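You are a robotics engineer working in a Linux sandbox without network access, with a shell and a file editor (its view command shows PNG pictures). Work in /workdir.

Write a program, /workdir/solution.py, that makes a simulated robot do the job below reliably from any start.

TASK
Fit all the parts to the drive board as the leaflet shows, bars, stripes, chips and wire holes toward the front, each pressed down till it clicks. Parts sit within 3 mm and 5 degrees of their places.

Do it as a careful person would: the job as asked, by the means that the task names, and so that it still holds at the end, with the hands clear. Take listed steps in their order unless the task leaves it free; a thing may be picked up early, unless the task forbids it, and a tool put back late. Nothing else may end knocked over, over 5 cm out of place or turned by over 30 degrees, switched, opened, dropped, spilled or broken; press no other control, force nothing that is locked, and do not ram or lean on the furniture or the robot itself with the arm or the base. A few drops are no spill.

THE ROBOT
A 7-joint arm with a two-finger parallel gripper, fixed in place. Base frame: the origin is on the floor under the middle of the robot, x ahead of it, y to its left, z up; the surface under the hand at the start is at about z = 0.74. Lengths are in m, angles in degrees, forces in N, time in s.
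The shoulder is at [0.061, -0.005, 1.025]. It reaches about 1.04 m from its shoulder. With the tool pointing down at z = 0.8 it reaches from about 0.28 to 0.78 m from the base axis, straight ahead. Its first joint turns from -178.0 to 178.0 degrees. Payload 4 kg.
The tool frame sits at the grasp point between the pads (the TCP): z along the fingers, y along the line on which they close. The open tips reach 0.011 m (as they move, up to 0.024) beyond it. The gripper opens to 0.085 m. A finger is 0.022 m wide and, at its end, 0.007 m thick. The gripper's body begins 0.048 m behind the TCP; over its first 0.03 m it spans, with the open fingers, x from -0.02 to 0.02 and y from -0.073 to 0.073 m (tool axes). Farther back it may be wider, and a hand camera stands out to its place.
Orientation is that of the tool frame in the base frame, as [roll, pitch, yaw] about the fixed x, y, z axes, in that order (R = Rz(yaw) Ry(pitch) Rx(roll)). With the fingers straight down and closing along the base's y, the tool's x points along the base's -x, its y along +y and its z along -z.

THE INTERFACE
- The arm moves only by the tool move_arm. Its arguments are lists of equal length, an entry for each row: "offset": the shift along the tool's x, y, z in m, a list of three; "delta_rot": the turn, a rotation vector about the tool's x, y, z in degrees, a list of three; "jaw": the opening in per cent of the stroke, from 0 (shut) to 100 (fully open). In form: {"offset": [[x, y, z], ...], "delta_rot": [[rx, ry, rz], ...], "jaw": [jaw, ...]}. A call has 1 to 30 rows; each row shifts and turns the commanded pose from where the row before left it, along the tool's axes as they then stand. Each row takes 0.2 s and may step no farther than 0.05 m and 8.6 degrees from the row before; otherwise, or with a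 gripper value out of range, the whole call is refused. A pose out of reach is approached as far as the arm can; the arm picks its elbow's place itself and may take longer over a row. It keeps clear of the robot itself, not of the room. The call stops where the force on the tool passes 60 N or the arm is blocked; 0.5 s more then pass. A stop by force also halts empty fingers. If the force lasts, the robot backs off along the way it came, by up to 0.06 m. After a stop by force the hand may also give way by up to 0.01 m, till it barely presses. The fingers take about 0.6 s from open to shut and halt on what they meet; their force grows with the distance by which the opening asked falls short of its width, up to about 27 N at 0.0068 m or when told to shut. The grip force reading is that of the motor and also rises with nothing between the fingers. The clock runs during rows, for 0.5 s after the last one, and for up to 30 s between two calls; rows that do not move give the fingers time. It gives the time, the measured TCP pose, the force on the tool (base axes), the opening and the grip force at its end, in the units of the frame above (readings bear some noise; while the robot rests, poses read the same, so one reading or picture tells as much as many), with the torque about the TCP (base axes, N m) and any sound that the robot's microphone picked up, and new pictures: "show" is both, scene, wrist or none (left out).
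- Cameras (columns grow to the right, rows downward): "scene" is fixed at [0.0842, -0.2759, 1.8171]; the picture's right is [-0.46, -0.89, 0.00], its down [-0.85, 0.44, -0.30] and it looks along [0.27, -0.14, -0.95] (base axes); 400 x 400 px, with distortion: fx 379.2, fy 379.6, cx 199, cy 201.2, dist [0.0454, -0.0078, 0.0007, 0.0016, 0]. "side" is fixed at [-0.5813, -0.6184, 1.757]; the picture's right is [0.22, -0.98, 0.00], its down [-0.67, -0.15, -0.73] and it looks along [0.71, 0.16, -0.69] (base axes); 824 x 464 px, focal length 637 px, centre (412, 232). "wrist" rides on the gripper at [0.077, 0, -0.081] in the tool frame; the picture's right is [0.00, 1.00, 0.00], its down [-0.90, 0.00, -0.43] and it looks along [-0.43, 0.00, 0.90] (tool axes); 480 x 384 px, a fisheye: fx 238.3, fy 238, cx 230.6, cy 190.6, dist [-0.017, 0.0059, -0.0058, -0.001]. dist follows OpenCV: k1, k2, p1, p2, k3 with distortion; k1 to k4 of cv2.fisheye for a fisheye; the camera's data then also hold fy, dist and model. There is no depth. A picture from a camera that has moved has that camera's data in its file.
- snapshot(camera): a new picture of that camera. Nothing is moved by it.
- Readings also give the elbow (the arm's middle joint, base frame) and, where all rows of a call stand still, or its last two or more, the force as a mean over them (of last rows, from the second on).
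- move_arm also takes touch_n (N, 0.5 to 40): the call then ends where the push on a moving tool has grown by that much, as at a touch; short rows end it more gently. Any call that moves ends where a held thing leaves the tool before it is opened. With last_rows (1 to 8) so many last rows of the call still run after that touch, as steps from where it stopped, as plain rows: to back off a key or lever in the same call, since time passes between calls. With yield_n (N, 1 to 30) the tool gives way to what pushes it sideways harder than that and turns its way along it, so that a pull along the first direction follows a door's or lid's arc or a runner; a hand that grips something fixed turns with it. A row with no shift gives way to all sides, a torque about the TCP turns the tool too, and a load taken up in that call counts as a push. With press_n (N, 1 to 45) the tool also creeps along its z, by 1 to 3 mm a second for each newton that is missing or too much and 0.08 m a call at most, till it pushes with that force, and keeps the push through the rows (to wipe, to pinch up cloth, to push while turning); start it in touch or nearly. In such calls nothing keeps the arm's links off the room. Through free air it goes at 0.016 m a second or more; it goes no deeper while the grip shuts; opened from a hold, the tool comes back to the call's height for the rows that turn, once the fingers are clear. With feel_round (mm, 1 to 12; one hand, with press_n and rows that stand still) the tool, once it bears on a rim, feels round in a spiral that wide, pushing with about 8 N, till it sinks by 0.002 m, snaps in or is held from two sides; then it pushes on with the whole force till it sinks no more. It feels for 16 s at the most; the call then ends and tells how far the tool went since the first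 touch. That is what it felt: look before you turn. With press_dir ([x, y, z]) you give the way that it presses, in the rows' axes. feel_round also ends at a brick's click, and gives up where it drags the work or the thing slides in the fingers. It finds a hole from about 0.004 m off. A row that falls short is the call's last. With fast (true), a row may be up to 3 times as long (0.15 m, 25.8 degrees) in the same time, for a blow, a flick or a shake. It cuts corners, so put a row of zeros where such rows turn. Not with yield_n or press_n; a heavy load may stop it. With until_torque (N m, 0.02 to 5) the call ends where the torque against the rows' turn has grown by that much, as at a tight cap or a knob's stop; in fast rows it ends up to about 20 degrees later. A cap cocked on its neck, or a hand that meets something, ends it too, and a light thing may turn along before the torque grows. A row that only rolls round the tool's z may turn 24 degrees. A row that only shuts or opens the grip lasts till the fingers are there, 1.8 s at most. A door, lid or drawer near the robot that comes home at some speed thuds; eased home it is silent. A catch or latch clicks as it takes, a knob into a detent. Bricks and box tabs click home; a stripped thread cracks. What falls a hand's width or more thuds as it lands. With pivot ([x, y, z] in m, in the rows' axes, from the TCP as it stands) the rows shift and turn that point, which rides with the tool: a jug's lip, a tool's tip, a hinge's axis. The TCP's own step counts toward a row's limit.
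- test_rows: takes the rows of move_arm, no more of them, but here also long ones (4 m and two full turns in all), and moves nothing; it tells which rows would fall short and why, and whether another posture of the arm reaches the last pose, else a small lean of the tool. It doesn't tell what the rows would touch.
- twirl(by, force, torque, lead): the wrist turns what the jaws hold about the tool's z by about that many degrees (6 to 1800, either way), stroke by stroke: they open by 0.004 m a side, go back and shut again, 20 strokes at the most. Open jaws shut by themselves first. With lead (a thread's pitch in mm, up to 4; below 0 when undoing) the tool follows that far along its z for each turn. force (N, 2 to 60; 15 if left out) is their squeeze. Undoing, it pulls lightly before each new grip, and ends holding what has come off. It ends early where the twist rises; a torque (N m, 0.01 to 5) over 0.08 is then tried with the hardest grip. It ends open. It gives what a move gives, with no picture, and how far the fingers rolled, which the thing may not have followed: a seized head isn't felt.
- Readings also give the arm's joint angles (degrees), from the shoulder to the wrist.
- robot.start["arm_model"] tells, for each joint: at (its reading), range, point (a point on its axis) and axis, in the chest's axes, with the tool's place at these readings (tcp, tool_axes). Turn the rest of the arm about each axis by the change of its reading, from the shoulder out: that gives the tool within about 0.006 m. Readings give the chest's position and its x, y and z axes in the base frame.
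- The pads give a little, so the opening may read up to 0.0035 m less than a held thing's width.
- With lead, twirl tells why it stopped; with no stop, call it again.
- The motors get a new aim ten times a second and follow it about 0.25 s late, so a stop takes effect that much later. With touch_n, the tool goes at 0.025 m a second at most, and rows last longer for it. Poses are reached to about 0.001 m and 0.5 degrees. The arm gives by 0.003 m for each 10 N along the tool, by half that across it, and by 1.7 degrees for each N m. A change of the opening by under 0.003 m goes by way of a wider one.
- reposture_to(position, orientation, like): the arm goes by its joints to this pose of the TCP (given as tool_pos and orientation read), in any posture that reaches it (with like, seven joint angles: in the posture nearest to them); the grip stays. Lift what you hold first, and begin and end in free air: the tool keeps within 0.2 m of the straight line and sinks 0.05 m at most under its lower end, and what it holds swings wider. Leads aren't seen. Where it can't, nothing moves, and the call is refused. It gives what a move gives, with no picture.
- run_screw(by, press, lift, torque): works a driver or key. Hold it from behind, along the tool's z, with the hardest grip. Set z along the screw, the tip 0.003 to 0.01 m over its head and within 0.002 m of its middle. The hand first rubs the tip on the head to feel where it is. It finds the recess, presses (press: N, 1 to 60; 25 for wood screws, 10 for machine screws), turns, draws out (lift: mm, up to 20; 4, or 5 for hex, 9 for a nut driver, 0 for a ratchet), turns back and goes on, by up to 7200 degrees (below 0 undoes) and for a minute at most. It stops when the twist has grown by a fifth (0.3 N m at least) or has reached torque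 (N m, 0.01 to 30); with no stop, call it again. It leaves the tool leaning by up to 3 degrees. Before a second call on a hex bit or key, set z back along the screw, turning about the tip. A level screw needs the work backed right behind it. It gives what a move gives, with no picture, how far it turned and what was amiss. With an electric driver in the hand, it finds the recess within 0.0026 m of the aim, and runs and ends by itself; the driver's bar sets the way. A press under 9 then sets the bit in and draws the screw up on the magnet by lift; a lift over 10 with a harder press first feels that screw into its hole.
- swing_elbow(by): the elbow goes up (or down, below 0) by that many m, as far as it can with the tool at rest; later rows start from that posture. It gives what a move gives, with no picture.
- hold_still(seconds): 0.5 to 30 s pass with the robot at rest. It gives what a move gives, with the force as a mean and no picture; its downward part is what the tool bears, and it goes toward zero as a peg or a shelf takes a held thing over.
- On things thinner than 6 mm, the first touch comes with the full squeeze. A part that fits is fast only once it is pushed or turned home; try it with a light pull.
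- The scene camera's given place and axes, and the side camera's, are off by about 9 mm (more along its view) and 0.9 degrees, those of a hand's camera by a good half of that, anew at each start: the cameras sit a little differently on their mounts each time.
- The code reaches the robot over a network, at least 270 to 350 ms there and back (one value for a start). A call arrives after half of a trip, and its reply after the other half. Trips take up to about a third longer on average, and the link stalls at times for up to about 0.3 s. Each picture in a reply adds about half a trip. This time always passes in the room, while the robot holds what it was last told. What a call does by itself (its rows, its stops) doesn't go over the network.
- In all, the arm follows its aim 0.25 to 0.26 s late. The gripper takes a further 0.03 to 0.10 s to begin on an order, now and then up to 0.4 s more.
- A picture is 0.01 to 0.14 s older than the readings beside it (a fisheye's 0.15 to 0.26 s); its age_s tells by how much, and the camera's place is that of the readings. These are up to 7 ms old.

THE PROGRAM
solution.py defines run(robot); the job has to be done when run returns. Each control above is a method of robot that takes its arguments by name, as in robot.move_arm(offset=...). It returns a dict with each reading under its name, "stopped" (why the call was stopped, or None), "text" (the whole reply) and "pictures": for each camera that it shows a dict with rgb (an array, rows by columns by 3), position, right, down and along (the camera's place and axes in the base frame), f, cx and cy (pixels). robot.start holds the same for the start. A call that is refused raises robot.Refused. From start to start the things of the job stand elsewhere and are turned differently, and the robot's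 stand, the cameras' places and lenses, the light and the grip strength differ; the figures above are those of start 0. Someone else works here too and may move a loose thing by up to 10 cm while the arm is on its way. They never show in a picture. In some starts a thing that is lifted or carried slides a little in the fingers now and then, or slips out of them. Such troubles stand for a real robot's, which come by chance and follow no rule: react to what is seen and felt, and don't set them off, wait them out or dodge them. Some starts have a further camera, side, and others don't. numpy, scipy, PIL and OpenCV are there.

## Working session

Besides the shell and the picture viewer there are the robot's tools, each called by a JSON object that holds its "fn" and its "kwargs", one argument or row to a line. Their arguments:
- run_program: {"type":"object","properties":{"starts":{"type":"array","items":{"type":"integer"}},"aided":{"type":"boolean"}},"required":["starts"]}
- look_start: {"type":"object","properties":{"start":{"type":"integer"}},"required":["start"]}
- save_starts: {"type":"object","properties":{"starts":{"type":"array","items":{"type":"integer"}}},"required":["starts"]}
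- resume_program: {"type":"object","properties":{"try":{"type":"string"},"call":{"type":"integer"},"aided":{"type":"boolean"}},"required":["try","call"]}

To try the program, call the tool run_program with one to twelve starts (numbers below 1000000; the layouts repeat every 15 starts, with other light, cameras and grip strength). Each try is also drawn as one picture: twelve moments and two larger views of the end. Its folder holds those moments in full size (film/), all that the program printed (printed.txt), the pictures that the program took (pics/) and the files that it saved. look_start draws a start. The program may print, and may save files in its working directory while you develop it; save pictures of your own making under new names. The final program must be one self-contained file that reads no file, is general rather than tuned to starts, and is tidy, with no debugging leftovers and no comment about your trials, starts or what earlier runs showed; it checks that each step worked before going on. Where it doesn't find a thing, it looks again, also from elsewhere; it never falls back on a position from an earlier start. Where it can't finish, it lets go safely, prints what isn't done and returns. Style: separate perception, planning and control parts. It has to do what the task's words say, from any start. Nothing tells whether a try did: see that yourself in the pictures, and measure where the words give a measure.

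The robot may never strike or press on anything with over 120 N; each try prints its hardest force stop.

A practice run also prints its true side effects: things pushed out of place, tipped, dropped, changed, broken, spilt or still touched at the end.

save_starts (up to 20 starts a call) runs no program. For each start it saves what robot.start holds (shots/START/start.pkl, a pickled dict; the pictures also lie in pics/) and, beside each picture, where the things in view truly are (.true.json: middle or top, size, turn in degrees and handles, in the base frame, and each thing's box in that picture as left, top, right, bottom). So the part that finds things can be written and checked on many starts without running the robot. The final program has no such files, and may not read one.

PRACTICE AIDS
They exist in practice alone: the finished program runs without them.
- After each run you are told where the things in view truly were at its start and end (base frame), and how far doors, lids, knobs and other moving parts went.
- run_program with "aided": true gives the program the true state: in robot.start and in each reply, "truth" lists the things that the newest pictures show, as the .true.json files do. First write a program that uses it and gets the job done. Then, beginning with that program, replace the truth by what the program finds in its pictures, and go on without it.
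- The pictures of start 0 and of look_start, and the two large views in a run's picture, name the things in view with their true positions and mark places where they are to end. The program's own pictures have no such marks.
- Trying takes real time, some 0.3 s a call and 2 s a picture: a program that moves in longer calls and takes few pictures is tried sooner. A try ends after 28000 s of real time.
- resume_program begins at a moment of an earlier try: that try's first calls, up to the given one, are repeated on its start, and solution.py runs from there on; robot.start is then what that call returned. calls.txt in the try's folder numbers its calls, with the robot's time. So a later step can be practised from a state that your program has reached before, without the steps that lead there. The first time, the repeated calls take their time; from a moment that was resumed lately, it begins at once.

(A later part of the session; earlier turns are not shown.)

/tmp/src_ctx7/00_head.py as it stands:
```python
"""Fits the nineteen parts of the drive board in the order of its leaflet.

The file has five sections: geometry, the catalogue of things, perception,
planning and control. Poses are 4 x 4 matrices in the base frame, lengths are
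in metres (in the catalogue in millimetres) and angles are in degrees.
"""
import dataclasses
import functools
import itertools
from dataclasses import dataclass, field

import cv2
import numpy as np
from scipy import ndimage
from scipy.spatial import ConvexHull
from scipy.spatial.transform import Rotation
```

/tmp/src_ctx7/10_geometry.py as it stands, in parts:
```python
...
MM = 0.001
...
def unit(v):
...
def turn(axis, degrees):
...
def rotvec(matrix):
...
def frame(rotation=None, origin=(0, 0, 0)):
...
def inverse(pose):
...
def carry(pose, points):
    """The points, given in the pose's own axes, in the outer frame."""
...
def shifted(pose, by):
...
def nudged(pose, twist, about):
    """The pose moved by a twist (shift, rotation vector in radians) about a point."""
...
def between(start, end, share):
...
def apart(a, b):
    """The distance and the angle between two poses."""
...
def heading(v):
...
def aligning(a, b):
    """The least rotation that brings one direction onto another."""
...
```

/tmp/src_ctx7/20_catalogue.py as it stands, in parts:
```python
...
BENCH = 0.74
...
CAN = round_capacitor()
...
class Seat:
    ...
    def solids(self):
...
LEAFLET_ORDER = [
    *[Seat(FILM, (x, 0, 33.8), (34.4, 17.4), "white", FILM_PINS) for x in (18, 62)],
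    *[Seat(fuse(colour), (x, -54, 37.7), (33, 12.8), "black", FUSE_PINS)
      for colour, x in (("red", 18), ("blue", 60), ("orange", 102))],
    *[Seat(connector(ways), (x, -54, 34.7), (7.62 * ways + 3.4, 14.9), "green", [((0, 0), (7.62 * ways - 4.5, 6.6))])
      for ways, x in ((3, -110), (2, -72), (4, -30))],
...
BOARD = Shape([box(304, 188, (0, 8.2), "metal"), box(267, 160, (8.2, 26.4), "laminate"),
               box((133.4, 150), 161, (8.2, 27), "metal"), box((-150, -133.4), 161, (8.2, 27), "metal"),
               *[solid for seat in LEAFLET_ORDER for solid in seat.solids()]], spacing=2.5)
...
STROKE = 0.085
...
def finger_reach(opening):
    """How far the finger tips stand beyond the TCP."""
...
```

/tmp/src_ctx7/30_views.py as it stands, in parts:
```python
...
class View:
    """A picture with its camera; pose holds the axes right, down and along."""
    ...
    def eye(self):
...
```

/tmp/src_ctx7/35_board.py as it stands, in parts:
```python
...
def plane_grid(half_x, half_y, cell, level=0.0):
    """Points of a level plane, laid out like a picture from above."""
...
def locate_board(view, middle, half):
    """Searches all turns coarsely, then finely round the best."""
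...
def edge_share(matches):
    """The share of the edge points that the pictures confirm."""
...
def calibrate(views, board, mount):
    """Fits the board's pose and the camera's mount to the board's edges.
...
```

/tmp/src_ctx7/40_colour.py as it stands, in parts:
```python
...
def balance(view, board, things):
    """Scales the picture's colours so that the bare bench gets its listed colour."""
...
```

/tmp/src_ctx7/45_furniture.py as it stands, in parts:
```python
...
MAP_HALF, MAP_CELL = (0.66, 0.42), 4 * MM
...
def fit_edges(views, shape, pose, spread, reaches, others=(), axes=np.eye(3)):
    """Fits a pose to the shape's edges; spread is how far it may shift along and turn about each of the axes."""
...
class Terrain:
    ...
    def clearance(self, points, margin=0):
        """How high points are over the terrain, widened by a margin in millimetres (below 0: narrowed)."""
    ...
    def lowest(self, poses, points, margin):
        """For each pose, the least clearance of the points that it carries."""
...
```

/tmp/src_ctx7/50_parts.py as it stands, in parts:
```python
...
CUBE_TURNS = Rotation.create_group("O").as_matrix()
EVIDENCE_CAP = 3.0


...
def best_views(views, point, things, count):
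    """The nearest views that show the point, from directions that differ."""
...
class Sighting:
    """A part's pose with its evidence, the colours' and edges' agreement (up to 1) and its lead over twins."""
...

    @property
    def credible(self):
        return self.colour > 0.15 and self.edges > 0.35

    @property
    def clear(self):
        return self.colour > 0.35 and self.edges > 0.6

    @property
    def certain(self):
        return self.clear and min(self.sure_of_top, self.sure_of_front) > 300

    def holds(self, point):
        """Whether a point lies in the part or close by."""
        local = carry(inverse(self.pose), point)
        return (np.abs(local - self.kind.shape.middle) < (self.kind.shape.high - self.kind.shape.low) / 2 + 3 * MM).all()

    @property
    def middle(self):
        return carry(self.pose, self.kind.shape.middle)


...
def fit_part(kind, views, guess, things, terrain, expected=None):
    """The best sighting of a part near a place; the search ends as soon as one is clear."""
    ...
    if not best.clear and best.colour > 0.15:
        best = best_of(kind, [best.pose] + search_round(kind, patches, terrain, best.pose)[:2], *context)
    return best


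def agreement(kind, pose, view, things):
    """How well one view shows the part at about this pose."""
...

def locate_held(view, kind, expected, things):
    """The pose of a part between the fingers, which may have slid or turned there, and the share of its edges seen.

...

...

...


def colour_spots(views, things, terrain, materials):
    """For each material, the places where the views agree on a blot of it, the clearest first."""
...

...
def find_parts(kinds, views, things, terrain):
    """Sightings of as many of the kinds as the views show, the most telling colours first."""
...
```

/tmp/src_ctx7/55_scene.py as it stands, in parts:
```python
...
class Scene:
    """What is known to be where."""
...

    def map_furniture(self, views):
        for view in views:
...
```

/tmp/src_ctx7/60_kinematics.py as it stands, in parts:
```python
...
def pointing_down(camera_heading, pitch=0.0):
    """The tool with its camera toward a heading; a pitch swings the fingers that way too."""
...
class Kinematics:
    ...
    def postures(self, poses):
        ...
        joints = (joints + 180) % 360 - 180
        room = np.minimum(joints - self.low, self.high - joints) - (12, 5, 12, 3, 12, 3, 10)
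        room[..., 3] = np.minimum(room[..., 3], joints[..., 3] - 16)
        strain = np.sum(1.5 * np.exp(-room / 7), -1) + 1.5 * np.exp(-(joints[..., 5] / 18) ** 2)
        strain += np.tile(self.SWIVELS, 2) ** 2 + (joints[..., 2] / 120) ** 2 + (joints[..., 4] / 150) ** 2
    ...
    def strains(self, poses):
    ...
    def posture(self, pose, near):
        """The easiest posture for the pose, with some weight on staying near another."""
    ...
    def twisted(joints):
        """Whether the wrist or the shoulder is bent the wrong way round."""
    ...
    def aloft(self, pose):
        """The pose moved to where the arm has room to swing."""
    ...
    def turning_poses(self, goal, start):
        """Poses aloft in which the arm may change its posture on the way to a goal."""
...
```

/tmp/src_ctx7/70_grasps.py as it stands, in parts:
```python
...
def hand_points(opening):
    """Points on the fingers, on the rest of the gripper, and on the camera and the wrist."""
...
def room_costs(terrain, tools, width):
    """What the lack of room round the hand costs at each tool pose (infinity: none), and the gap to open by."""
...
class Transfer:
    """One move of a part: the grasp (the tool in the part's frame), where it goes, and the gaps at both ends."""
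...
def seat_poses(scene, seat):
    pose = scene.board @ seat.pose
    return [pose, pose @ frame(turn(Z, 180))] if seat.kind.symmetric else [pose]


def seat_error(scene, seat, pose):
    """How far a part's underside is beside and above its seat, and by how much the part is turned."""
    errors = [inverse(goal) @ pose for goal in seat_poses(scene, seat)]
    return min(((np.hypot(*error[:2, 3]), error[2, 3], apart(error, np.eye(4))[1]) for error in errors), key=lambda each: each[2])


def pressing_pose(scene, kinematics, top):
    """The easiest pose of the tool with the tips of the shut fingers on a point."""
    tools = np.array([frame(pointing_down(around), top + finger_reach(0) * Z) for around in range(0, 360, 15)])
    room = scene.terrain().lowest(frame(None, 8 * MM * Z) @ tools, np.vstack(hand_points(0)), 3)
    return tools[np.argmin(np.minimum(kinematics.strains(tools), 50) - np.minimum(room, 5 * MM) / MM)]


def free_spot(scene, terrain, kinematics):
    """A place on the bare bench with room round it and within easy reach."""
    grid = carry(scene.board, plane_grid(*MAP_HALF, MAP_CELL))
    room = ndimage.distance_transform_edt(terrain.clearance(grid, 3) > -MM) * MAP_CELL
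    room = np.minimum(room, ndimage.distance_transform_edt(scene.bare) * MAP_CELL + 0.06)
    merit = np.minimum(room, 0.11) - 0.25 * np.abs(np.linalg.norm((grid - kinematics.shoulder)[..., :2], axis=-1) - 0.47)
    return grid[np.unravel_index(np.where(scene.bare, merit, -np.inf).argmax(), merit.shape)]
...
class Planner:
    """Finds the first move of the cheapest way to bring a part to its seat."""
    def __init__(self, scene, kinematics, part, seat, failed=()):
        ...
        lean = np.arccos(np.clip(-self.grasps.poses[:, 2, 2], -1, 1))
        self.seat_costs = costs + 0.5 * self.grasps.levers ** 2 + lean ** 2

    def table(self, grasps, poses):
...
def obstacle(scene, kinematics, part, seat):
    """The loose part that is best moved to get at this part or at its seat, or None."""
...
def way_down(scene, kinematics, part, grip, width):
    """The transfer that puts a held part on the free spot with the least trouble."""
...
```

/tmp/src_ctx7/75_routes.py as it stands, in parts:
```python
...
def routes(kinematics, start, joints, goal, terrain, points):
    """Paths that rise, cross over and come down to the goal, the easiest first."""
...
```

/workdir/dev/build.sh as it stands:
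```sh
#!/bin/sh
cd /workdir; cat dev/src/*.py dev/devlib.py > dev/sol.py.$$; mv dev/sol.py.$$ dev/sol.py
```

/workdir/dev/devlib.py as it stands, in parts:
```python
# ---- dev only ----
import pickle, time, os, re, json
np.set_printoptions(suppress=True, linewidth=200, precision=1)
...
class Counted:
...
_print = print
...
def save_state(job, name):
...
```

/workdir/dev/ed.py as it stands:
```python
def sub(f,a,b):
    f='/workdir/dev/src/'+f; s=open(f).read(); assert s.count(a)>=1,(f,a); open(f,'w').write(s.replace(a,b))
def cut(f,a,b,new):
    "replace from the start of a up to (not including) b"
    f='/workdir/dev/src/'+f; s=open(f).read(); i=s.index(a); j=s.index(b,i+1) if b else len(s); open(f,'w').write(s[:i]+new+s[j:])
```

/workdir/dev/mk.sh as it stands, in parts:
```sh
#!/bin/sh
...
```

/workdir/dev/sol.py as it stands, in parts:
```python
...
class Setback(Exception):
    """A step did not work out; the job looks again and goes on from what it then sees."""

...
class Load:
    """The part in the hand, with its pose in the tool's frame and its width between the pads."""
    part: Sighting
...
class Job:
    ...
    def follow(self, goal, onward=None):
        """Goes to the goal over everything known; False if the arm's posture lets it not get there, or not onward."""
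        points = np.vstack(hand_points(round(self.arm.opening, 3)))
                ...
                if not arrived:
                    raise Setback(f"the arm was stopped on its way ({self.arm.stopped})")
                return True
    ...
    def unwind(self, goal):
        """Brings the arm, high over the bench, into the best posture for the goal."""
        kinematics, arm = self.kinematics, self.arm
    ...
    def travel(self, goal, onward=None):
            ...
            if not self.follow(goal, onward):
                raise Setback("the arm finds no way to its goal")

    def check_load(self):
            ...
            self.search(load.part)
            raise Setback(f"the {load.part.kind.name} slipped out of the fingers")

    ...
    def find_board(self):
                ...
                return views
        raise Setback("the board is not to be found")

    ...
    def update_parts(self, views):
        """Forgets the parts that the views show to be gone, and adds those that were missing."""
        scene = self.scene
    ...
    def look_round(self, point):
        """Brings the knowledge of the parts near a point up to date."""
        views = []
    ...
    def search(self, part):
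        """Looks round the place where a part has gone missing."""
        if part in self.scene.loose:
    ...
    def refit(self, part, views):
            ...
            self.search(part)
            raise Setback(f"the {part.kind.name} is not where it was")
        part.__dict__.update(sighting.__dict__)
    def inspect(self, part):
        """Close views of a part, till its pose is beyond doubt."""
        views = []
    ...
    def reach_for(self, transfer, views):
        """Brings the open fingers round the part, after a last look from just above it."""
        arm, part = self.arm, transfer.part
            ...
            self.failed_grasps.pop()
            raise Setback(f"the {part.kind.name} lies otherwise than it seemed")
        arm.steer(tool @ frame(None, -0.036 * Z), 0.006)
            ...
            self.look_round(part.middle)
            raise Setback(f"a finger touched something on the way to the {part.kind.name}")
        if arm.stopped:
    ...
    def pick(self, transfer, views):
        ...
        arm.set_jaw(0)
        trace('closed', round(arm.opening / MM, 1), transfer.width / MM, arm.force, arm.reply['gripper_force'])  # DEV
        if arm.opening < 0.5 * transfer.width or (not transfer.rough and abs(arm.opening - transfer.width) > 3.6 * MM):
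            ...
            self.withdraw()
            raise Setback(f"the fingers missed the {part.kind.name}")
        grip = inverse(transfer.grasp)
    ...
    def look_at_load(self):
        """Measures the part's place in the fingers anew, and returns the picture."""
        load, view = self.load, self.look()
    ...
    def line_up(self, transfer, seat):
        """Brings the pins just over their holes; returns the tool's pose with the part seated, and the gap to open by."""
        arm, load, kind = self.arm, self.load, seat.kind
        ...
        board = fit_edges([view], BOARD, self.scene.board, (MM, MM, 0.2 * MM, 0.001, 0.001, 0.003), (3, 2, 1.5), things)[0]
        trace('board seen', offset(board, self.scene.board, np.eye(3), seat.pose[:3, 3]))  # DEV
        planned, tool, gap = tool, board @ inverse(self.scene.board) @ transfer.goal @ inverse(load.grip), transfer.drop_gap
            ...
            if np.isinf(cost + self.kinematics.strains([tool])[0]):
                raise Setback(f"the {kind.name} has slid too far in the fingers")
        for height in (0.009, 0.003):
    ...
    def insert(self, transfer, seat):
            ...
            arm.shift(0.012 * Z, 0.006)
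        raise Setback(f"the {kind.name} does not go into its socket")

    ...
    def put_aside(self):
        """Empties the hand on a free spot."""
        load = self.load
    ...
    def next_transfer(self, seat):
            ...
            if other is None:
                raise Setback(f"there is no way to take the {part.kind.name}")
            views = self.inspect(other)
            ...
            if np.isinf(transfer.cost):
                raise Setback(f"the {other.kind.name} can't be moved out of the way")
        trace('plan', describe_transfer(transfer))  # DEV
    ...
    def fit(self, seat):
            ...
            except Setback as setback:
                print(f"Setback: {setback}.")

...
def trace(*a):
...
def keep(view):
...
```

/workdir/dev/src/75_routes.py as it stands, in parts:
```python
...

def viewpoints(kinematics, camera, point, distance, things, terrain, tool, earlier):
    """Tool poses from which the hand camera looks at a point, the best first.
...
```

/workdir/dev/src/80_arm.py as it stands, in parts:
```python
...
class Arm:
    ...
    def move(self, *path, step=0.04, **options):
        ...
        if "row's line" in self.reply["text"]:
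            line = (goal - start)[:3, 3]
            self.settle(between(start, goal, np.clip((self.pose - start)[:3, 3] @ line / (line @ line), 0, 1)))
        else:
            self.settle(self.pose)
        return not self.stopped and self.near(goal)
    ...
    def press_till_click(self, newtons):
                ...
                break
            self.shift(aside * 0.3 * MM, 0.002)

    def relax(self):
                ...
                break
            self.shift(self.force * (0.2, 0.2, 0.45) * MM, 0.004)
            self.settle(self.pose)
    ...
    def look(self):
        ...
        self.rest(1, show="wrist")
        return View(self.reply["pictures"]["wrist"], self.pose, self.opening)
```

```bash
cd /workdir; python3 - <<'E'
import sys; sys.path.insert(0,'dev')
from ed import *
sub('80_arm.py','self.shift(aside * 0.3 * MM, 0.002)','self.shift(aside * 0.22 * MM, 0.002)')
sub('80_arm.py','self.shift(self.force * (0.2, 0.2, 0.45) * MM, 0.004)','self.shift(self.force * (0.15, 0.15, 0.42) * MM, 0.004)')
sub('00_head.py','import itertools\n','import itertools\nimport re\n')
sub('00_head.py','from scipy.spatial.transform import Rotation\n','from scipy.spatial.transform import Rotation\n\ncv2.setNumThreads(1)\n')
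# perception
cut('50_parts.py','    @property\n    def credible','    def holds','''    @property
    def credible(self):
        return self.colour > 0.15 and self.edges > 0.4

    @property
    def recognised(self):
        """Credible enough for a part that is expected here; shade may spoil its colour."""
        return self.credible or (self.colour > -0.15 and self.edges > 0.55)

    @property
    def clear(self):
        return self.colour > 0.35 and self.edges > 0.6

    @property
    def certain(self):
        return (self.colour > 0.1 and self.edges > (0.6 if self.kind.ribbed else 0.5)
                and min(self.sure_of_top, self.sure_of_front) > 300)

''')
sub('50_parts.py','''[:2], *context)
    return best
''','''[:2], *context)
    if kind.symmetric and expected is not None:
        best.pose = min((best.pose, best.pose @ HALF_TURN), key=lambda pose: apart(pose, expected)[1])
    return best
''')
sub('50_parts.py','EVIDENCE_CAP = 3.0\n','HALF_TURN = frame(turn(Z, 180))\nEVIDENCE_CAP = 3.0\n')
cut('50_parts.py','def locate_held','def colour_spots','''def track(part, views, things, terrain):
    """A new sighting of a known part from close views, the newest last; views from before it has moved are dropped."""
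    def fitted(chosen):
        return fit_part(part.kind, chosen, part.middle, things, terrain, part.pose)

    seen = agreement(part.kind, part.pose, views[-1], things)
    if len(views) > 1 and not seen.recognised:
        alone = fitted(views[-1:])
        if seen.colour < -0.2 or (alone.clear and alone.edges > seen.edges + 0.2):
            del views[:-1]
            return alone
    return fitted(views[-4:])


def locate_held(view, kind, expected, things):
    """The pose of a part between the fingers, which may have slid or turned there, and the share of its edges seen.

    One picture tells little along the line of sight, so that way the part is taken to be where it was.
    """
    shape, closing = kind.shape, view.tool[:3, 1]
    middle = carry(expected, shape.middle)
    across = unit(np.cross(closing, middle - view.eye))
    axes = np.stack([across, closing, np.cross(across, closing)], 1)

    def fitted(shift, angle):
        pose = nudged(expected, np.r_[shift * MM * across, np.radians(angle) * closing], middle)
        pose, found = fit_edges([view], shape, pose, (1.5 * MM, MM, 0.2 * MM, 0.003, 0.006, 0.003), (4, 2.5, 1.5), things, axes)
        return edge_share(found) - abs(shift) / 100 - abs(angle) / 200, pose, edge_share(found)

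    best = fitted(0, 0)
    trace('held0', '%.2f' % best[2], offset(best[1], expected, axes, shape.middle))  # DEV
    if best[0] < 0.7:
        slid = max((fitted(shift, angle) for shift in range(-12, 13, 3) for angle in range(-24, 25, 6)), key=lambda fit: fit[0])
        best = slid if slid[0] > best[0] + 0.08 else best
    _, pose, share = best
    if kind is CAN:
        pose = fit_edges([view], shape, pose, (1e-4,) * 3 + (1e-4, 1e-4, 0.05), (3, 2, 1.5), things, pose[:3, :3])[0]
    trace('held', '%.2f' % share, offset(pose, expected, axes, shape.middle))  # DEV
    return pose, share


''')
# planning
sub('60_kinematics.py','''        room = np.minimum(joints - self.low, self.high - joints) - (12, 5, 12, 3, 12, 3, 10)
        room[..., 3] = np.minimum(room[..., 3], joints[..., 3] - 16)
''','''        room = np.minimum(joints - self.low - (12, 5, 12, 14, 12, 3, 10), self.high - joints - (12, 5, 12, 8, 12, 3, 10))
''')
sub('70_grasps.py','return [pose, pose @ frame(turn(Z, 180))] if','return [pose, pose @ HALF_TURN] if')
cut('70_grasps.py','def seat_error','def pressing_pose','''def seat_error(scene, seat, pose):
    """How far a part's underside is beside and above its seat, and by how much the part is turned."""
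    error = min((inverse(goal) @ pose for goal in seat_poses(scene, seat)), key=lambda each: -np.trace(each))
    return np.hypot(*error[:2, 3]), error[2, 3], apart(error, np.eye(4))[1]


def stands_in(scene, seat, pose):
    """Whether a part is the right way round and has its pins in the socket."""
    aside, above, angle = seat_error(scene, seat, pose)
    return aside < 3 * MM and -3 * MM < above < 0.8 * seat.kind.pin_length and angle < 20


def seat_covered(terrain, seat):
    """Whether something lies where the part's body is to go."""
    footprint = plane_grid(*(seat.kind.shape.high[:2] - MM), 2 * MM)
    return terrain.clearance(carry(terrain.board @ seat.pose, footprint)).min() < -5 * MM


''')
sub('70_grasps.py','''        self.seat_costs = costs + 0.5 * self.grasps.levers ** 2 + lean ** 2
''','''        self.seat_costs = costs + 0.5 * self.grasps.levers ** 2 + lean ** 2 + (np.inf if seat_covered(self.terrain, seat) else 0)
''')
sub('70_grasps.py','def free_spot','''def upright_grasp(part, kinematics):
    """The transfer, to nowhere, that takes a standing part from above with the finger tips on the ground."""
    body = part.kind.solids[0].corners
    width, ground = np.ptp(body[:, 1]), carry(part.pose, body)[:, 2].min()
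    tools = [frame(pointing_down(heading(part.pose[:3, 0]) + around), (*part.middle[:2], ground + finger_reach(width)))
             for around in (0, 180)]
    grasp = inverse(part.pose) @ tools[kinematics.strains(tools).argmin()]
    return Transfer(part, grasp, width, False, part.pose, False, 4 * MM, 4 * MM, 0)


def rocked(tool, width, angle):
    """The tool tipped sideways over the outer edge of a finger tip."""
    edge = carry(tool, (0, np.sign(angle) * (width / 2 + 7.5 * MM), finger_reach(width)))
    return nudged(tool, np.r_[0, 0, 0, np.radians(angle) * tool[:3, 0]], edge)


def free_spot''')
E
cat > dev/src/85_job.py <<'E'


# =============================================================================
# Control: the job
# =============================================================================

CLOSE, WIDE = 0.14, 0.27
TRIES_PER_PART = 14
HEAVIEST = 4.0
SURVEYS = [(WIDE, [(0.4, -0.17), (0.2, -0.19), (0, -0.19), (-0.2, -0.19), (-0.4, -0.17),
                   (-0.38, 0.08), (-0.19, 0.09), (0, 0.09), (0.19, 0.09), (0.38, 0.08)]),
           (0.22, [(0.48, 0.17), (0.28, 0.2), (0.1, 0.02), (-0.1, 0.02), (-0.28, 0.2), (-0.48, 0.13), (-0.48, -0.08),
                   (-0.29, -0.05), (-0.3, -0.27), (0, -0.27), (0.3, -0.27), (0.29, -0.05), (0.48, -0.08)])]


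class Setback(Exception):
    """A step did not work out; the job looks again and goes on from what it then sees."""


class DeadEnd(Exception):
    """The job can't be finished."""


@dataclass
class Load:
    """The part in the hand, with its pose in the tool's frame and its width between the pads."""
    part: Sighting
    grip: np.ndarray
    width: float


class Job:
    def __init__(self, robot):
        self.robot, self.arm = robot, Arm(robot)
        self.kinematics = self.arm.kinematics
        self.camera = inverse(self.arm.pose) @ View(robot.start["pictures"]["wrist"]).given
        self.mount, self.gain = np.eye(4), np.ones(3)
        self.scene = Scene(locate_board(View(robot.start["pictures"]["scene"]), (0.45, 0), 0.6)[0])
        self.load, self.failed_grasps = None, []

    # Moving and looking

    def follow(self, goal, onward=None):
        """Goes to the goal over everything known; False if the arm's posture lets it not get there, or not onward."""
        points = np.vstack(hand_points(round(self.arm.opening, 3)))
        if self.load:
            points = np.vstack([points, carry(self.load.grip, self.load.part.kind.shape.corners)])
        for path in routes(self.kinematics, self.arm.aim, self.arm.joints, goal, self.scene.terrain(), points):
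            if self.arm.can_follow(path + [goal if onward is None else onward]):
                arrived = self.arm.move(*path[:-1]) and self.arm.move(goal, step=0.02)
                self.check_load()
                if self.arm.stopped:
                    raise Setback(f"the arm was stopped on its way ({self.arm.stopped})")
                return arrived
        return False

    def rise(self):
        """Brings the hand high over the bench, by whichever way the joints allow."""
        arm = self.arm
        if self.follow(self.kinematics.aloft(arm.aim)):
            return
        for by in (0.1 * Z, -0.05 * arm.aim[:3, 2], (self.kinematics.aloft(arm.aim) - arm.aim)[:3, 3], 0.1 * Z):
            if arm.pose[2, 3] < BENCH + 0.2:
                trace('rise', by / MM, arm.joints)  # DEV
                arm.shift(by, 0.02, touch_n=6)
        self.check_load()
        if arm.pose[2, 3] < BENCH + 0.15:
            raise Setback("the arm can't rise")

    def unwind(self, goal):
        """Brings the arm, high over the bench, into the best posture for the goal."""
        kinematics, arm = self.kinematics, self.arm
        trace('unwind', arm.joints, getattr(arm, 'tested', '')[:160])  # DEV
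        self.rise()
        best = kinematics.posture(goal, arm.joints)
        for pose in kinematics.turning_poses(goal, arm.aim):
            swung = arm.swing(pose, kinematics.posture(pose, best))
            self.check_load()
            if swung:
                break

    def travel(self, goal, onward=None):
        arm = self.arm
        if abs(arm.joints[2]) > 65:
            arm.raise_elbow()
        if (self.kinematics.twisted(arm.joints) and not self.load) or not self.follow(goal, onward):
            self.unwind(goal)
            if not self.follow(goal, onward):
                raise Setback("the arm finds no way to its goal")

    def check_load(self):
        if self.load and self.arm.opening < 0.5 * self.load.width:
            load, self.load = self.load, None
            load.part.pose = self.arm.pose @ load.grip
            trace('lost', self.arm.stopped, self.arm.pose[:3, 3], self.arm.opening / MM)  # DEV
            self.search(load.part)
            raise Setback(f"the {load.part.kind.name} slipped out of the fingers")

    def look(self):
        view = self.arm.look()
        view.pose, view.gain = view.given @ self.mount, self.gain
        balance(view, self.scene.board, self.scene.things())
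        keep(view)  # DEV
        return view

    def look_at(self, point, distance, earlier=(), part=None):
        """A list with a picture of a point from a new side, which is empty if the camera can't get there."""
        things = self.scene.things(without=[part])
        for pose in viewpoints(self.kinematics, self.camera, point, distance, things, self.scene.terrain(),
                               self.arm.aim, earlier)[:3]:
            try:
                self.travel(pose)
            except Setback as setback:
                trace('no view', setback)  # DEV
                continue
            if self.arm.jaw < STROKE:
                self.arm.set_jaw(STROKE)
            return [self.look()]
        return []

    def sweep(self, distance, places):
        return [view for x, y in places for view in self.look_at(carry(self.scene.board, (x, y, 0.02)), distance)]

    # Finding things

    def find_board(self):
        """Measures the board and the hand camera's mount from near by."""
        views = []
        for half in (0.08, 0.25, 0.4):
            for view in self.look_at(self.scene.board[:3, 3] + 0.03 * Z, 0.3, views):
                views.append(view)
                self.scene = Scene(locate_board(view, self.scene.board[:3, 3], half)[0])
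            for side, x in ((135, 0.07), (45, -0.07), (-45, 0.07), (-135, -0.07)):
                point = carry(self.scene.board, (x, 0, 0.03))
                for pose in steep_viewpoints(self.kinematics, self.camera, point, side)[:1]:
                    with contextlib.suppress(Setback):
                        self.travel(pose)
                        views.append(self.look())
            board, mount, share = calibrate(views, self.scene.board, np.eye(4))
            trace('board', board[:3, 3] / MM, heading(board[:3, 0]), mount[:3, 3] / MM, rotvec(mount[:3, :3]), share)  # DEV
            if share > 0.6:
                self.scene, self.mount, self.camera = Scene(board), mount, self.camera @ mount
                return views
        raise DeadEnd("the board is not to be found")

    def survey(self):
        views = self.find_board() + self.sweep(*SURVEYS[0])
        self.scene.map_furniture(views)
        self.gain = np.median([view.gain for view in views], 0)
        self.update_parts(views)
        if self.scene.unseen():
            self.update_parts(views + self.sweep(*SURVEYS[1]))

    def update_parts(self, views):
        """Forgets the parts that the views show to be gone, and adds those that were missing."""
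        scene = self.scene
        for part in list(scene.loose):
            things = scene.things(without=[part])
            near = best_views(views, part.middle, things, 2)
            if near and not any(agreement(part.kind, part.pose, view, things).recognised for view in near):
                scene.loose.remove(part)
        missing = scene.unseen()
        if missing and views:
            scene.loose += find_parts(missing, views, scene.things(), scene.terrain())
        trace('parts', len(scene.loose), 'of', 19 - len(scene.fitted), 'sought', [k.name for k in missing][:4])  # DEV

    def look_round(self, point):
        """Brings the knowledge of the parts near a point up to date."""
        views = []
        for _ in range(3):
            views += self.look_at(np.array([*point[:2], BENCH + 0.02]), 0.23, views)
        self.update_parts(views)

    def search(self, part):
        """Looks round the place where a part has gone missing."""
        if part in self.scene.loose:
            self.scene.loose.remove(part)
        self.look_round(part.middle)

    def candidates(self, kind):
        """The loose parts of a kind; the bench is searched, each time from nearer, if none is known."""
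        for nearness, (distance, places) in itertools.product((1, 0.75), SURVEYS):
            if not self.scene.loose_of(kind):
                self.update_parts(self.sweep(nearness * distance, places))
        if not self.scene.loose_of(kind):
            raise DeadEnd(f"no {kind.name} is to be found")
        return self.scene.loose_of(kind)

    def refit(self, part, views):
        """Updates a part from close views, the newest last."""
        if not views:
            raise Setback(f"the camera can't get at the {part.kind.name}")
        sighting = track(part, views, self.scene.things(without=[part]), self.scene.terrain(without=[part]))
        trace('see', part.kind.name, len(views), describe(sighting, part, self.scene))  # DEV
        if sighting.recognised:
            vars(part).update(vars(sighting))
        elif len(views) > 1 or sighting.colour < -0.2:
            self.search(part)
            raise Setback(f"the {part.kind.name} is not where it was")
        return sighting

    def inspect(self, part):
        """Close views of a part, till its pose is beyond doubt."""
        views = []
        for _ in range(5):
            views += self.look_at(part.middle, CLOSE, views, part)
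            if self.refit(part, views).certain and len(views) > 1:
                break
        return views

    # Taking a part

    def reach_for(self, transfer, views):
        """Brings the open fingers round the part, after a last look from just above it."""
        arm, part = self.arm, transfer.part
        planned = part.pose @ transfer.grasp
        arm.set_jaw(transfer.width + 2 * transfer.pick_gap)
        self.failed_grasps.append(planned)
        self.travel(planned @ frame(None, -0.048 * Z), planned)
        views.append(self.look())
        seen = self.refit(part, views)
        tool = part.pose @ transfer.grasp
        distance, angle = apart(planned, tool)
        if distance > 3 * MM or angle > 6 or not seen.recognised:
            self.failed_grasps.pop()
            raise Setback(f"the {part.kind.name} lies otherwise than it seemed")
        arm.steer(tool @ frame(None, -0.036 * Z), 0.006)
        for depth, step in ((0.02, 0.005), (0.008, 0.004), (0, 0.002)):
            if not arm.steer(tool @ frame(None, -depth * Z), step, touch_n=3):
                break
        trace('grasp', bool(arm.stopped), offset(arm.pose, tool, tool[:3, :3], np.zeros(3)), arm.force)  # DEV
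        if apart(tool, arm.pose)[0] > 3.5 * MM:
            self.withdraw()
            self.look_round(part.middle)
            raise Setback(f"a finger touched something on the way to the {part.kind.name}")
        if arm.stopped:
            arm.shift(0.8 * MM * Z, 0.002)

    def grip(self, transfer, views):
        arm, part = self.arm, transfer.part
        self.reach_for(transfer, views)
        arm.set_jaw(0)
        trace('closed', round(arm.opening / MM, 1), transfer.width / MM, arm.force, arm.reply['gripper_force'])  # DEV
        if arm.opening < 0.5 * transfer.width or (not transfer.rough and abs(arm.opening - transfer.width) > 3.6 * MM):
            arm.set_jaw(max(arm.opening, transfer.width) + 2 * transfer.pick_gap)
            self.withdraw()
            raise Setback(f"the fingers missed the {part.kind.name}")
        grip = inverse(arm.pose) @ part.pose
        grip[:3, :3] = aligning(grip[:3, :3] @ transfer.grasp[:3, 1], Y) @ grip[:3, :3]
        grip[:3, 3] = carry(inverse(arm.pose) @ part.pose, transfer.grasp[:3, 3]) * (1, 0, 1) - grip[:3, :3] @ transfer.grasp[:3, 3]
        self.scene.loose.remove(part)
        self.load = Load(part, grip, arm.opening if transfer.rough else transfer.width)

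    def lift(self):
        """Raises the held part a little; False, with the part lowered again, if something hangs on it."""
        arm, pops = self.arm, list(self.arm.pops)
        arm.shift(0.008 * Z, 0.004)
        arm.rest(3)
        free = arm.force[2] > -HEAVIEST
        trace('lifted', round(arm.opening / MM, 1), arm.force, extra(arm.reply)[1:])  # DEV
        arm.shift((0.008 if free else -0.008) * Z, 0.004)
        arm.pops = pops
        self.check_load()
        return free

    def work_loose(self, part):
        """Frees a part whose pins stick in a tray, by rocking it over one finger tip and then over the other."""
        arm, views = self.arm, self.inspect(part)
        if abs(part.pose[2, 2]) < 0.9:
            return
        transfer = upright_grasp(part, self.kinematics)
        self.grip(transfer, views)
        upright, terrain, points = arm.aim, self.scene.terrain(), np.vstack(hand_points(round(transfer.width, 3))[1:])
        for angle in sorted((4, -4), key=lambda each: -terrain.lowest(rocked(upright, transfer.width, 7 * each)[None], points, 6)[0]):
            arm.press(8)
            for _ in range(7):
                arm.move(rocked(arm.aim, transfer.width, angle), step=0.003)
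                arm.press(10)
            arm.relax()
            if self.lift():
                return
            arm.move(upright, step=0.003)
        self.let_go(transfer.pick_gap)

    def pick(self, transfer, views):
        self.grip(transfer, views)
        if not self.lift():
            self.let_go(transfer.pick_gap)
            self.work_loose(transfer.part)
            raise Setback(f"the {transfer.part.kind.name} was stuck")

    def withdraw(self):
        self.arm.shift(-0.03 * self.arm.aim[:3, 2], 0.01)

    def look_at_load(self):
        """Measures the part's place in the fingers anew, and returns the picture."""
        load, view = self.load, self.look()
        self.check_load()
        pose, share = locate_held(view, load.part.kind, view.tool @ load.grip, self.scene.things())
        if share > 0.45:
            load.grip = inverse(view.tool) @ pose
        return view

    # Putting a part down

    def release(self, gap):
        """Opens the fingers; the part is then a loose one."""
        load, self.load = self.load, None
        self.arm.relax()
        load.part.pose = self.arm.pose @ load.grip
        self.scene.loose.append(load.part)
        self.arm.set_jaw(self.arm.opening + 2 * gap)

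    def let_go(self, gap):
        self.release(gap)
        self.withdraw()

    def put_down(self, transfer):
        arm, load = self.arm, self.load
        tool = transfer.goal @ inverse(load.grip)
        self.travel(shifted(tool, 0.03 * Z), tool)
        if not transfer.rough:
            self.look_at_load()
        tool = transfer.goal @ inverse(load.grip)
        for height, step in ((0.016, 0.005), (0.004, 0.004), (-0.008, 0.0012)):
            if not arm.steer(shifted(tool, height * Z), step, touch_n=2):
                break
        trace('put', bool(arm.stopped), (arm.pose[:3, 3] - tool[:3, 3]) / MM, arm.force)  # DEV
        self.check_load()
        if arm.pose[2, 3] > tool[2, 3] + 0.012 and not transfer.rough:
            arm.shift(0.02 * Z, 0.006)
            self.scene.avoid(transfer.goal[:3, 3])
            raise Setback(f"something lies where the {load.part.kind.name} was to be put down")
        self.let_go(transfer.drop_gap)
        self.failed_grasps.clear()

    def put_aside(self):
        """Empties the hand on a free spot."""
        load = self.load
        if load:
            load.part.pose = self.arm.pose @ load.grip
            self.put_down(way_down(self.scene, self.kinematics, load.part, load.grip, load.width))

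    # Fitting a part

    def line_up(self, transfer, seat, twist):
        """Brings the pins just over their holes; returns the tool's pose with the part seated, and the gap to open by."""
        arm, load, kind = self.arm, self.load, seat.kind
        planned = transfer.goal @ inverse(load.grip)
        self.travel(shifted(planned, (kind.pin_length + 0.016) * Z), planned)
        view = self.look_at_load()
        things = [*self.scene.parts(), (kind.shape, view.tool @ load.grip)]
        board = fit_edges([view], BOARD, self.scene.board, (MM, MM, 0.2 * MM, 0.001, 0.001, 0.003), (3, 2, 1.5), things)[0]
        trace('board seen', offset(board, self.scene.board, np.eye(3), seat.pose[:3, 3]))  # DEV
        tool = board @ inverse(self.scene.board) @ transfer.goal @ frame(turn(Z, twist)) @ inverse(load.grip)
        gap = transfer.drop_gap
        distance, angle = apart(transfer.goal @ transfer.grasp, tool)
        if distance > 4 * MM or angle > 6 + abs(twist):
            (cost,), (gap,) = room_costs(self.scene.terrain(), tool[None], load.width)
            if np.isinf(cost + self.kinematics.strains([tool])[0]):
                raise Setback(f"the {kind.name} has slid too far in the fingers")
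        for height in (0.009, 0.003):
            if not arm.steer(shifted(tool, (kind.pin_length + height) * Z), 0.004, touch_n=4):
                break
        if arm.pose[2, 3] > tool[2, 3] + kind.pin_length + 0.006:
            arm.shift(0.015 * Z, 0.006)
            self.put_aside()
            self.look_round(tool[:3, 3])
            raise Setback(f"something is in the way of the {kind.name}")
        return tool, gap

    def insert(self, transfer, seat):
        """Sets the held part into its socket, presses it till it clicks and lets go."""
        arm, kind = self.arm, seat.kind
        for spiral, twist in ((3, 0), (5, 7), (6, -7)):
            tool, gap = self.line_up(transfer, seat, twist if kind is CAN else 0)
            arm.clicked = False
            arm.steer(tool, 0.0015, touch_n=4)
            touch = arm.pose[2, 3]
            trace('down', bool(arm.stopped), offset(arm.pose, tool, np.eye(3), np.zeros(3)), arm.force, arm.clicked)  # DEV
            if not arm.clicked:
                arm.press(18, feel_round=spiral)
                trace('pressed', (arm.stopped or '')[15:50], (arm.pose[:3, 3] - tool[:3, 3]) / MM, arm.force, arm.clicked, extra(arm.reply)[1:])  # DEV
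            self.check_load()
            sunk = arm.pose[2, 3] < max(tool[2, 3] + 0.5 * kind.pin_length, touch - 0.6 * kind.pin_length)
            sunk = sunk and np.hypot(*(arm.pose - tool)[:2, 3]) < (spiral + 2) * MM
            if sunk and not arm.clicked:
                arm.press_till_click(22)
            if sunk or arm.clicked:
                self.release(gap)
                arm.shift(0.03 * Z, 0.006)
                trace('left', arm.force, arm.clicked)  # DEV
                if not arm.clicked:
                    raise Setback(f"the {kind.name} has not clicked")
                return
            arm.shift((touch + 0.006 - arm.pose[2, 3]) * Z, 0.006)
        raise Setback(f"the {kind.name} does not go into its socket")

    def press_home(self, part, seat):
        """Presses with the shut fingers on a part that stands in its socket; False if it doesn't go home."""
        arm = self.arm
        top = carry(self.scene.board @ seat.pose, (0, 0, seat.kind.height))
        tool = pressing_pose(self.scene, self.kinematics, top)
        arm.set_jaw(0)
        self.travel(shifted(tool, (seat.kind.pin_length + 0.012) * Z), tool)
        arm.clicked = False
        arm.steer(shifted(tool, (seat.kind.pin_length + 0.003) * Z), 0.004, touch_n=4)
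        arm.steer(shifted(tool, -0.003 * Z), 0.002, touch_n=4)
        arm.press_till_click(22)
        home = arm.clicked or abs(arm.pose[2, 3] - tool[2, 3]) < 0.7 * MM
        trace('home', (arm.pose[:3, 3] - tool[:3, 3]) / MM, arm.force, arm.clicked)  # DEV
        arm.relax()
        arm.shift(0.025 * Z, 0.006)
        return home

    def confirm(self, part, seat):
        """Counts a part that has clicked as fitted, unless pictures show beyond doubt that it sits wrongly."""
        scene = self.scene
        part.pose = min(seat_poses(scene, seat), key=lambda pose: apart(pose, part.pose)[1])
        views = [self.look()]
        for _ in range(3):
            seen = fit_part(part.kind, views, part.middle, scene.things(without=[part]), scene.terrain(without=[part]), part.pose)
            trace('confirm', describe(seen, part, scene))  # DEV
            if not seen.certain or stands_in(scene, seat, seen.pose):
                scene.loose.remove(part)
                scene.fitted.append(seat)
                return
            views += self.look_at(part.middle, CLOSE, views, part)
        part.pose = seen.pose
        raise Setback(f"the {part.kind.name} sits wrongly")

    def heed_pops(self):
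        """Takes the fitted part that was nearest to each pop for a loose one again."""
        scene = self.scene
        while self.arm.pops:
            place = self.arm.pops.pop()
            for seat in sorted(scene.fitted, key=lambda each: np.linalg.norm(carry(scene.board, each.pose[:3, 3]) - place))[:1]:
                trace('popped', seat.kind.name)  # DEV
                scene.fitted.remove(seat)
                scene.loose.append(Sighting(seat.kind, scene.board @ seat.pose, 0, 0, 0))

    # The job as a whole

    def planner(self, part, seat):
        return Planner(self.scene, self.kinematics, part, seat, self.failed_grasps)

    def choose(self, seat):
        """The loose part that stands in the seat's socket, or else the easiest one to bring there."""
        parts = self.candidates(seat.kind)
        parts = [part for part in parts if seat_error(self.scene, seat, part.pose)[0] < 0.01] or parts
        return parts[0] if len(parts) == 1 else min(parts, key=lambda part: self.planner(part, seat).best().cost)

    def advance(self, seat):
        """One step toward filling a seat: a press on a part that stands in it, or a move of one part."""
        self.put_aside()
        part = self.choose(seat)
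        views = self.inspect(part)
        if stands_in(self.scene, seat, part.pose):
            if self.press_home(part, seat):
                return self.confirm(part, seat)
            views = self.inspect(part)
        transfer = self.planner(part, seat).best()
        if np.isinf(transfer.cost):
            other = obstacle(self.scene, self.kinematics, part, seat)
            if other is None:
                self.search(part)
                raise Setback(f"there is no way to take the {part.kind.name}")
            views = self.inspect(other)
            transfer = self.planner(other, seat).aside()
            if np.isinf(transfer.cost):
                raise Setback(f"the {other.kind.name} can't be moved out of the way")
        trace('plan', describe_transfer(transfer))  # DEV
        self.pick(transfer, views)
        if transfer.final:
            self.insert(transfer, seat)
            self.confirm(part, seat)
        else:
            self.put_down(transfer)

    def fit(self, seat):
        """Brings a part into its seat, with as many moves and new tries as that takes, up to a limit."""
        self.failed_grasps.clear()
        for _ in range(TRIES_PER_PART):
            try:
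                self.advance(seat)
            except Setback as setback:
                print(f"Setback: {setback}.")
            if seat in self.scene.fitted:
                return
            if not self.load and seat_error(self.scene, seat, self.arm.pose)[0] < 0.05:
                self.arm.pops.clear()
        raise DeadEnd(f"the {seat.kind.name} could not be fitted")

    def assemble(self):
        """Fills the seats in the leaflet's order, and again those whose part has come out."""
        for _ in range(2 * len(LEAFLET_ORDER)):
            for seat in self.scene.empty_seats()[:1]:
                self.fit(seat)
                self.heed_pops()

    def finish(self):
        """Empties the hand and takes it clear."""
        for _ in range(3):
            with contextlib.suppress(Setback):
                self.put_aside()
                self.rise()
                return


def run(robot):
    job = Job(robot)
    try:
        job.survey()
        job.assemble()
    except DeadEnd as reason:
        print(f"Stopped: {reason}.")
    finally:
        job.finish()
    missing = [seat.kind.name for seat in job.scene.empty_seats()]
    print(f"Not fitted: {', '.join(missing)}." if missing else "All parts are fitted.")
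E
python3 - <<'E'
import sys; sys.path.insert(0,'/workdir/dev')
from ed import *
sub('00_head.py','import dataclasses\n','import contextlib\nimport dataclasses\n')
sub('55_scene.py','    def map_furniture','''    def empty_seats(self):
        return [seat for seat in LEAFLET_ORDER if seat not in self.fitted]

    def loose_of(self, kind):
        return [part for part in self.loose if part.kind is kind]

    def unseen(self):
        """The kind of each part that is neither fitted nor known to lie anywhere."""
        kinds = [seat.kind for seat in self.empty_seats()]
        for part in self.loose:
            kinds.remove(part.kind)
        return kinds

    def avoid(self, point):
        """Takes the bench round a point for not bare."""
        self.bare &= np.linalg.norm((carry(self.board, plane_grid(*MAP_HALF, MAP_CELL)) - point)[..., :2], axis=-1) > 0.06

    def map_furniture''')
sub('75_routes.py','def viewpoints(','''def steep_viewpoints(kinematics, camera, point, side):
    """Easy tool poses from which the hand camera, turned to a side, looks down on a point."""
    rotations = [pointing_down(heading(point - kinematics.shoulder) + side, pitch) for pitch in (10, 0, 20, -10)]
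    poses = [frame(each, point - each @ (camera[:3, 3] + 0.19 * camera[:3, 2])) for each in rotations]
    return [pose for pose, strain in zip(poses, kinematics.strains(poses)) if strain < 2]


def viewpoints(''')
E
cat dev/t7.out | tail -20 | cut -c1-200
```

```text
1 19 7 68s film capacitor t90 (7 0 0) top 173 fr inf; 4-way connector t21 (9 139 180) top 184 fr 286
0 19 7 78s 
2 19 6 61s relay t0 (2 13 3) top 1479 fr 714
3 19 6 55s 
4 19 6 64s 
5 19 7 67s 
6 19 6 60s 
7 19 6 58s 3-way connector t0 (1 0 179) top 1260 fr 23
8 19 7 61s 
9 19 6 60s 
```

```bash
cd /workdir; python3 - <<'E'
import sys; sys.path.insert(0,'/workdir/dev')
from ed import *
sub('85_job.py','''            if not self.load and seat_error(self.scene, seat, self.arm.pose)[0] < 0.05:
                self.arm.pops.clear()
''','')
sub('85_job.py','''        arm, pops = self.arm, list(self.arm.pops)
''','''        arm = self.arm
''')
sub('85_job.py','        arm.pops = pops\n','        arm.pops.clear()\n')
sub('85_job.py','''                if not arm.clicked:
                    raise Setback(f"the {kind.name} has not clicked")
''','''                if not arm.clicked:
                    arm.pops.clear()
                    raise Setback(f"the {kind.name} has not clicked")
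''')
sub('85_job.py','''        home = arm.clicked or abs(arm.pose[2, 3] - tool[2, 3]) < 0.7 * MM
''','')
sub('85_job.py','        return home\n','        return arm.clicked\n')
sub('85_job.py',"False if it doesn't go home","False if it doesn't click")
sub('85_job.py','''            arm.shift((touch + 0.006''','''            arm.relax()
            arm.shift((touch + 0.006''')
sub('80_arm.py','''            line = (goal - start)[:3, 3]
            self.settle(between(start, goal, np.clip((self.pose - start)[:3, 3] @ line / (line @ line), 0, 1)))
''','''            line = (goal - start)[:3, 3]
            share = (self.pose - start)[:3, 3] @ line / (line @ line + 1e-12)
            self.settle(between(start, goal, np.clip(share, 0, 1)))
''')
E
sed -i "s/offset(arm.pose, tool, tool\[:3, :3\], np.zeros(3))/offset(arm.pose, tool, tool[:3, :3], np.zeros(3))/" dev/src/85_job.py
cat > dev/x4.py <<'E'

CAP = 3600
def run(robot):
    global JOB
    JOB = job = Job(Counted(robot))
    job.survey()
    carry_on(job)

def carry_on(job):
    import traceback, resource
    skipped = []; advance = job.advance
    def capped(seat):
        if job.arm.reply['t'] > CAP: raise DeadEnd('time cap')
        try: advance(seat)
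        except (Setback, DeadEnd): raise
        except Exception: trace('CRASH', traceback.format_exc(limit=-4)); raise Setback('crash')
    job.advance = capped
    for _ in range(40):
        for seat in [s for s in job.scene.empty_seats() if s not in skipped][:1]:
            n = LEAFLET_ORDER.index(seat)
            save_state(job, 'state%02d.pkl' % n)
            trace('=====', n, seat.kind.name, 'cpu %.0f rss %d' % (time.process_time(), resource.getrusage(0).ru_maxrss / 1024))
            try: job.fit(seat)
            except DeadEnd as e: trace('NOT DONE', e); skipped.append(seat)
            job.heed_pops()
    save_state(job, 'state19.pkl'); trace('===== end')
    job.finish()
    for x in (-0.07, 0.07):
        job.look_at(carry(job.scene.board, (x, -0.01, 0.05)), 0.17)
    job.finish()
    _print('fitted', len(job.scene.fitted))
E
python3 - <<'E'
s=open('/workdir/dev/devlib.py').read()
s=s.replace("import pickle, time, os, re, json","import pickle, time, os, json")
open('/workdir/dev/devlib.py','w').write(s)
E
cat dev/t7.out | tail -6 | cut -c1-200; cat dev/m1.py; grep -n "credible\|\.clear\b" dev/src/*.py | cut -c1-170
```

```text
4 19 6 64s 
5 19 7 67s 
6 19 6 60s 
7 19 6 58s 3-way connector t0 (1 0 179) top 1260 fr 23
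8 19 7 61s 
9 19 6 60s 
from d import *
import resource, tracemalloc
def rss(): return resource.getrusage(resource.RUSAGE_SELF).ru_maxrss/1024
print('import',rss())
run='014_start8'
S=pickle.load(open(f'/workdir/runs/{run}/state00.pkl','rb'))
n=[l for l in open(f'/workdir/runs/{run}/trace.txt') if 'parts' in l][0]; print(n)
V=[kept(run,i) for i in range(15)]
for v in V[:5]: v.pose=v.given@S['mount']
print('views',rss(),cur())
t=time.process_time(); sc=Scene(S['board']); print('scene',rss(),cur(),time.process_time()-t)
t=time.process_time(); sc.map_furniture(V); print('furn',rss(),cur(),time.process_time()-t)
t=time.process_time(); kinds=[s.kind for s in LEAFLET_ORDER]
sp=colour_spots(V,sc.things(),sc.terrain(),sorted({k.material for k in kinds})); print('spots',rss(),cur(),time.process_time()-t)
t=time.process_time(); f=find_parts(kinds,V,sc.things(),sc.terrain()); print('find',len(f),rss(),cur(),time.process_time()-t)
sc.loose=f; kin=Kinematics(S['start'])
for seat in LEAFLET_ORDER:
    p=[x for x in sc.loose if x.kind is seat.kind][0]
    t=time.process_time(); Planner(sc,kin,p,seat).best(); print(seat.kind.name,'%.0f %.0f %.1f'%(rss(),cur(),time.process_time()-t))
dev/src/50_parts.py:221:    def credible(self):
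dev/src/50_parts.py:227:        return self.credible or (self.colour > -0.15 and self.edges > 0.55)
dev/src/50_parts.py:314:    if not (best and best.clear):
dev/src/50_parts.py:316:    if not best.clear and best.colour > 0.15:
dev/src/50_parts.py:338:        if seen.colour < -0.2 or (alone.clear and alone.edges > seen.edges + 0.2):
dev/src/50_parts.py:418:                fits += [(each, each.score * each.edges * worth) for each in sightings if each and each.credible]
dev/src/85_job.py:262:        arm.pops.clear()
dev/src/85_job.py:335:        self.failed_grasps.clear()
dev/src/85_job.py:394:                    arm.pops.clear()
dev/src/85_job.py:483:        self.failed_grasps.clear()
```

```bash
cd /workdir; ps aux | grep -c t7.py; sleep 150; cat dev/t7.out | tail -6 | cut -c1-200; cd dev; python3 t10.py found 2>&1 | tail -20 | cut -c1-200
```

```text
4
9 19 6 60s 
10 19 7 71s 
11 19 7 67s red card t0 (2 0 -180) top 3928 fr 101
13 19 6 56s 
12 19 5 59s 
14 19 6 60s 
10 [] 
11 [] red card t0 (2 0 -180)
12 [] 
13 [] 
14 [] 
film capacitor   col min 0.61 med 0.76  edge min 0.67 med 0.75
4-way connector  col min 0.56 med 0.70  edge min 0.63 med 0.78
3-way connector  col min 0.49 med 0.64  edge min 0.65 med 0.77
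2-way connector  col min 0.49 med 0.61  edge min 0.68 med 0.75
purple card      col min 0.55 med 0.63  edge min 0.64 med 0.71
transformer      col min 0.56 med 0.66  edge min 0.65 med 0.83
blue fuse        col min 0.66 med 0.73  edge min 0.81 med 0.84
red card         col min 0.34 med 0.41  edge min 0.62 med 0.71
orange fuse      col min 0.54 med 0.71  edge min 0.66 med 0.80
red fuse         col min 0.64 med 0.71  edge min 0.66 med 0.82
ring inductor    col min 0.32 med 0.43  edge min 0.59 med 0.71
power module     col min 0.57 med 0.72  edge min 0.65 med 0.84
round capacitor  col min 0.28 med 0.53  edge min 0.60 med 0.72
relay            col min 0.18 med 0.37  edge min 0.58 med 0.72
heat sink        col min 0.38 med 0.78  edge min 0.56 med 0.69
```

```bash
cd /workdir; sh dev/build.sh; cd dev; OMP_NUM_THREADS=1 python3 m1.py 2>&1 | tail -28 | cut -c1-100 | tr '\n' ';'; cd ..; sed 's/^CAP = 3600/CAP = 480/' dev/x4.py > /tmp/x4s.py; sh dev/mk.sh /tmp/x4s.py; python3 -c "import solution"
```

```text
import 80.73046875;  92.9 c61 v14 parts 19 of 19 sought ['film capacitor', 'film capacitor', 'red fuse', 'blue fuse'];;views 115.23046875 115.45703125;scene 159.4296875 126.80078125 0.28711052099999995;furn 203.73046875 168.0703125 3.1360136489999997;spots 216.15234375 216.36328125 0.9278125210000003;find 19 275.6484375 248.50390625 72.612811421;film capacitor 281 233 1.2;film capacitor 281 233 0.6;red fuse 282 235 1.0;blue fuse 286 245 1.7;orange fuse 291 237 1.0;3-way connector 291 272 0.5;2-way connector 291 272 0.5;4-way connector 291 272 0.5;relay 307 239 0.6;relay 307 238 0.1;relay 307 238 0.1;red card 307 279 0.5;purple card 307 279 0.5;ring inductor 307 290 0.4;power module 307 289 0.6;heat sink 307 248 1.0;round capacitor 489 287 3.4;round capacitor 490 287 0.4;transformer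 490 311 0.8;
```

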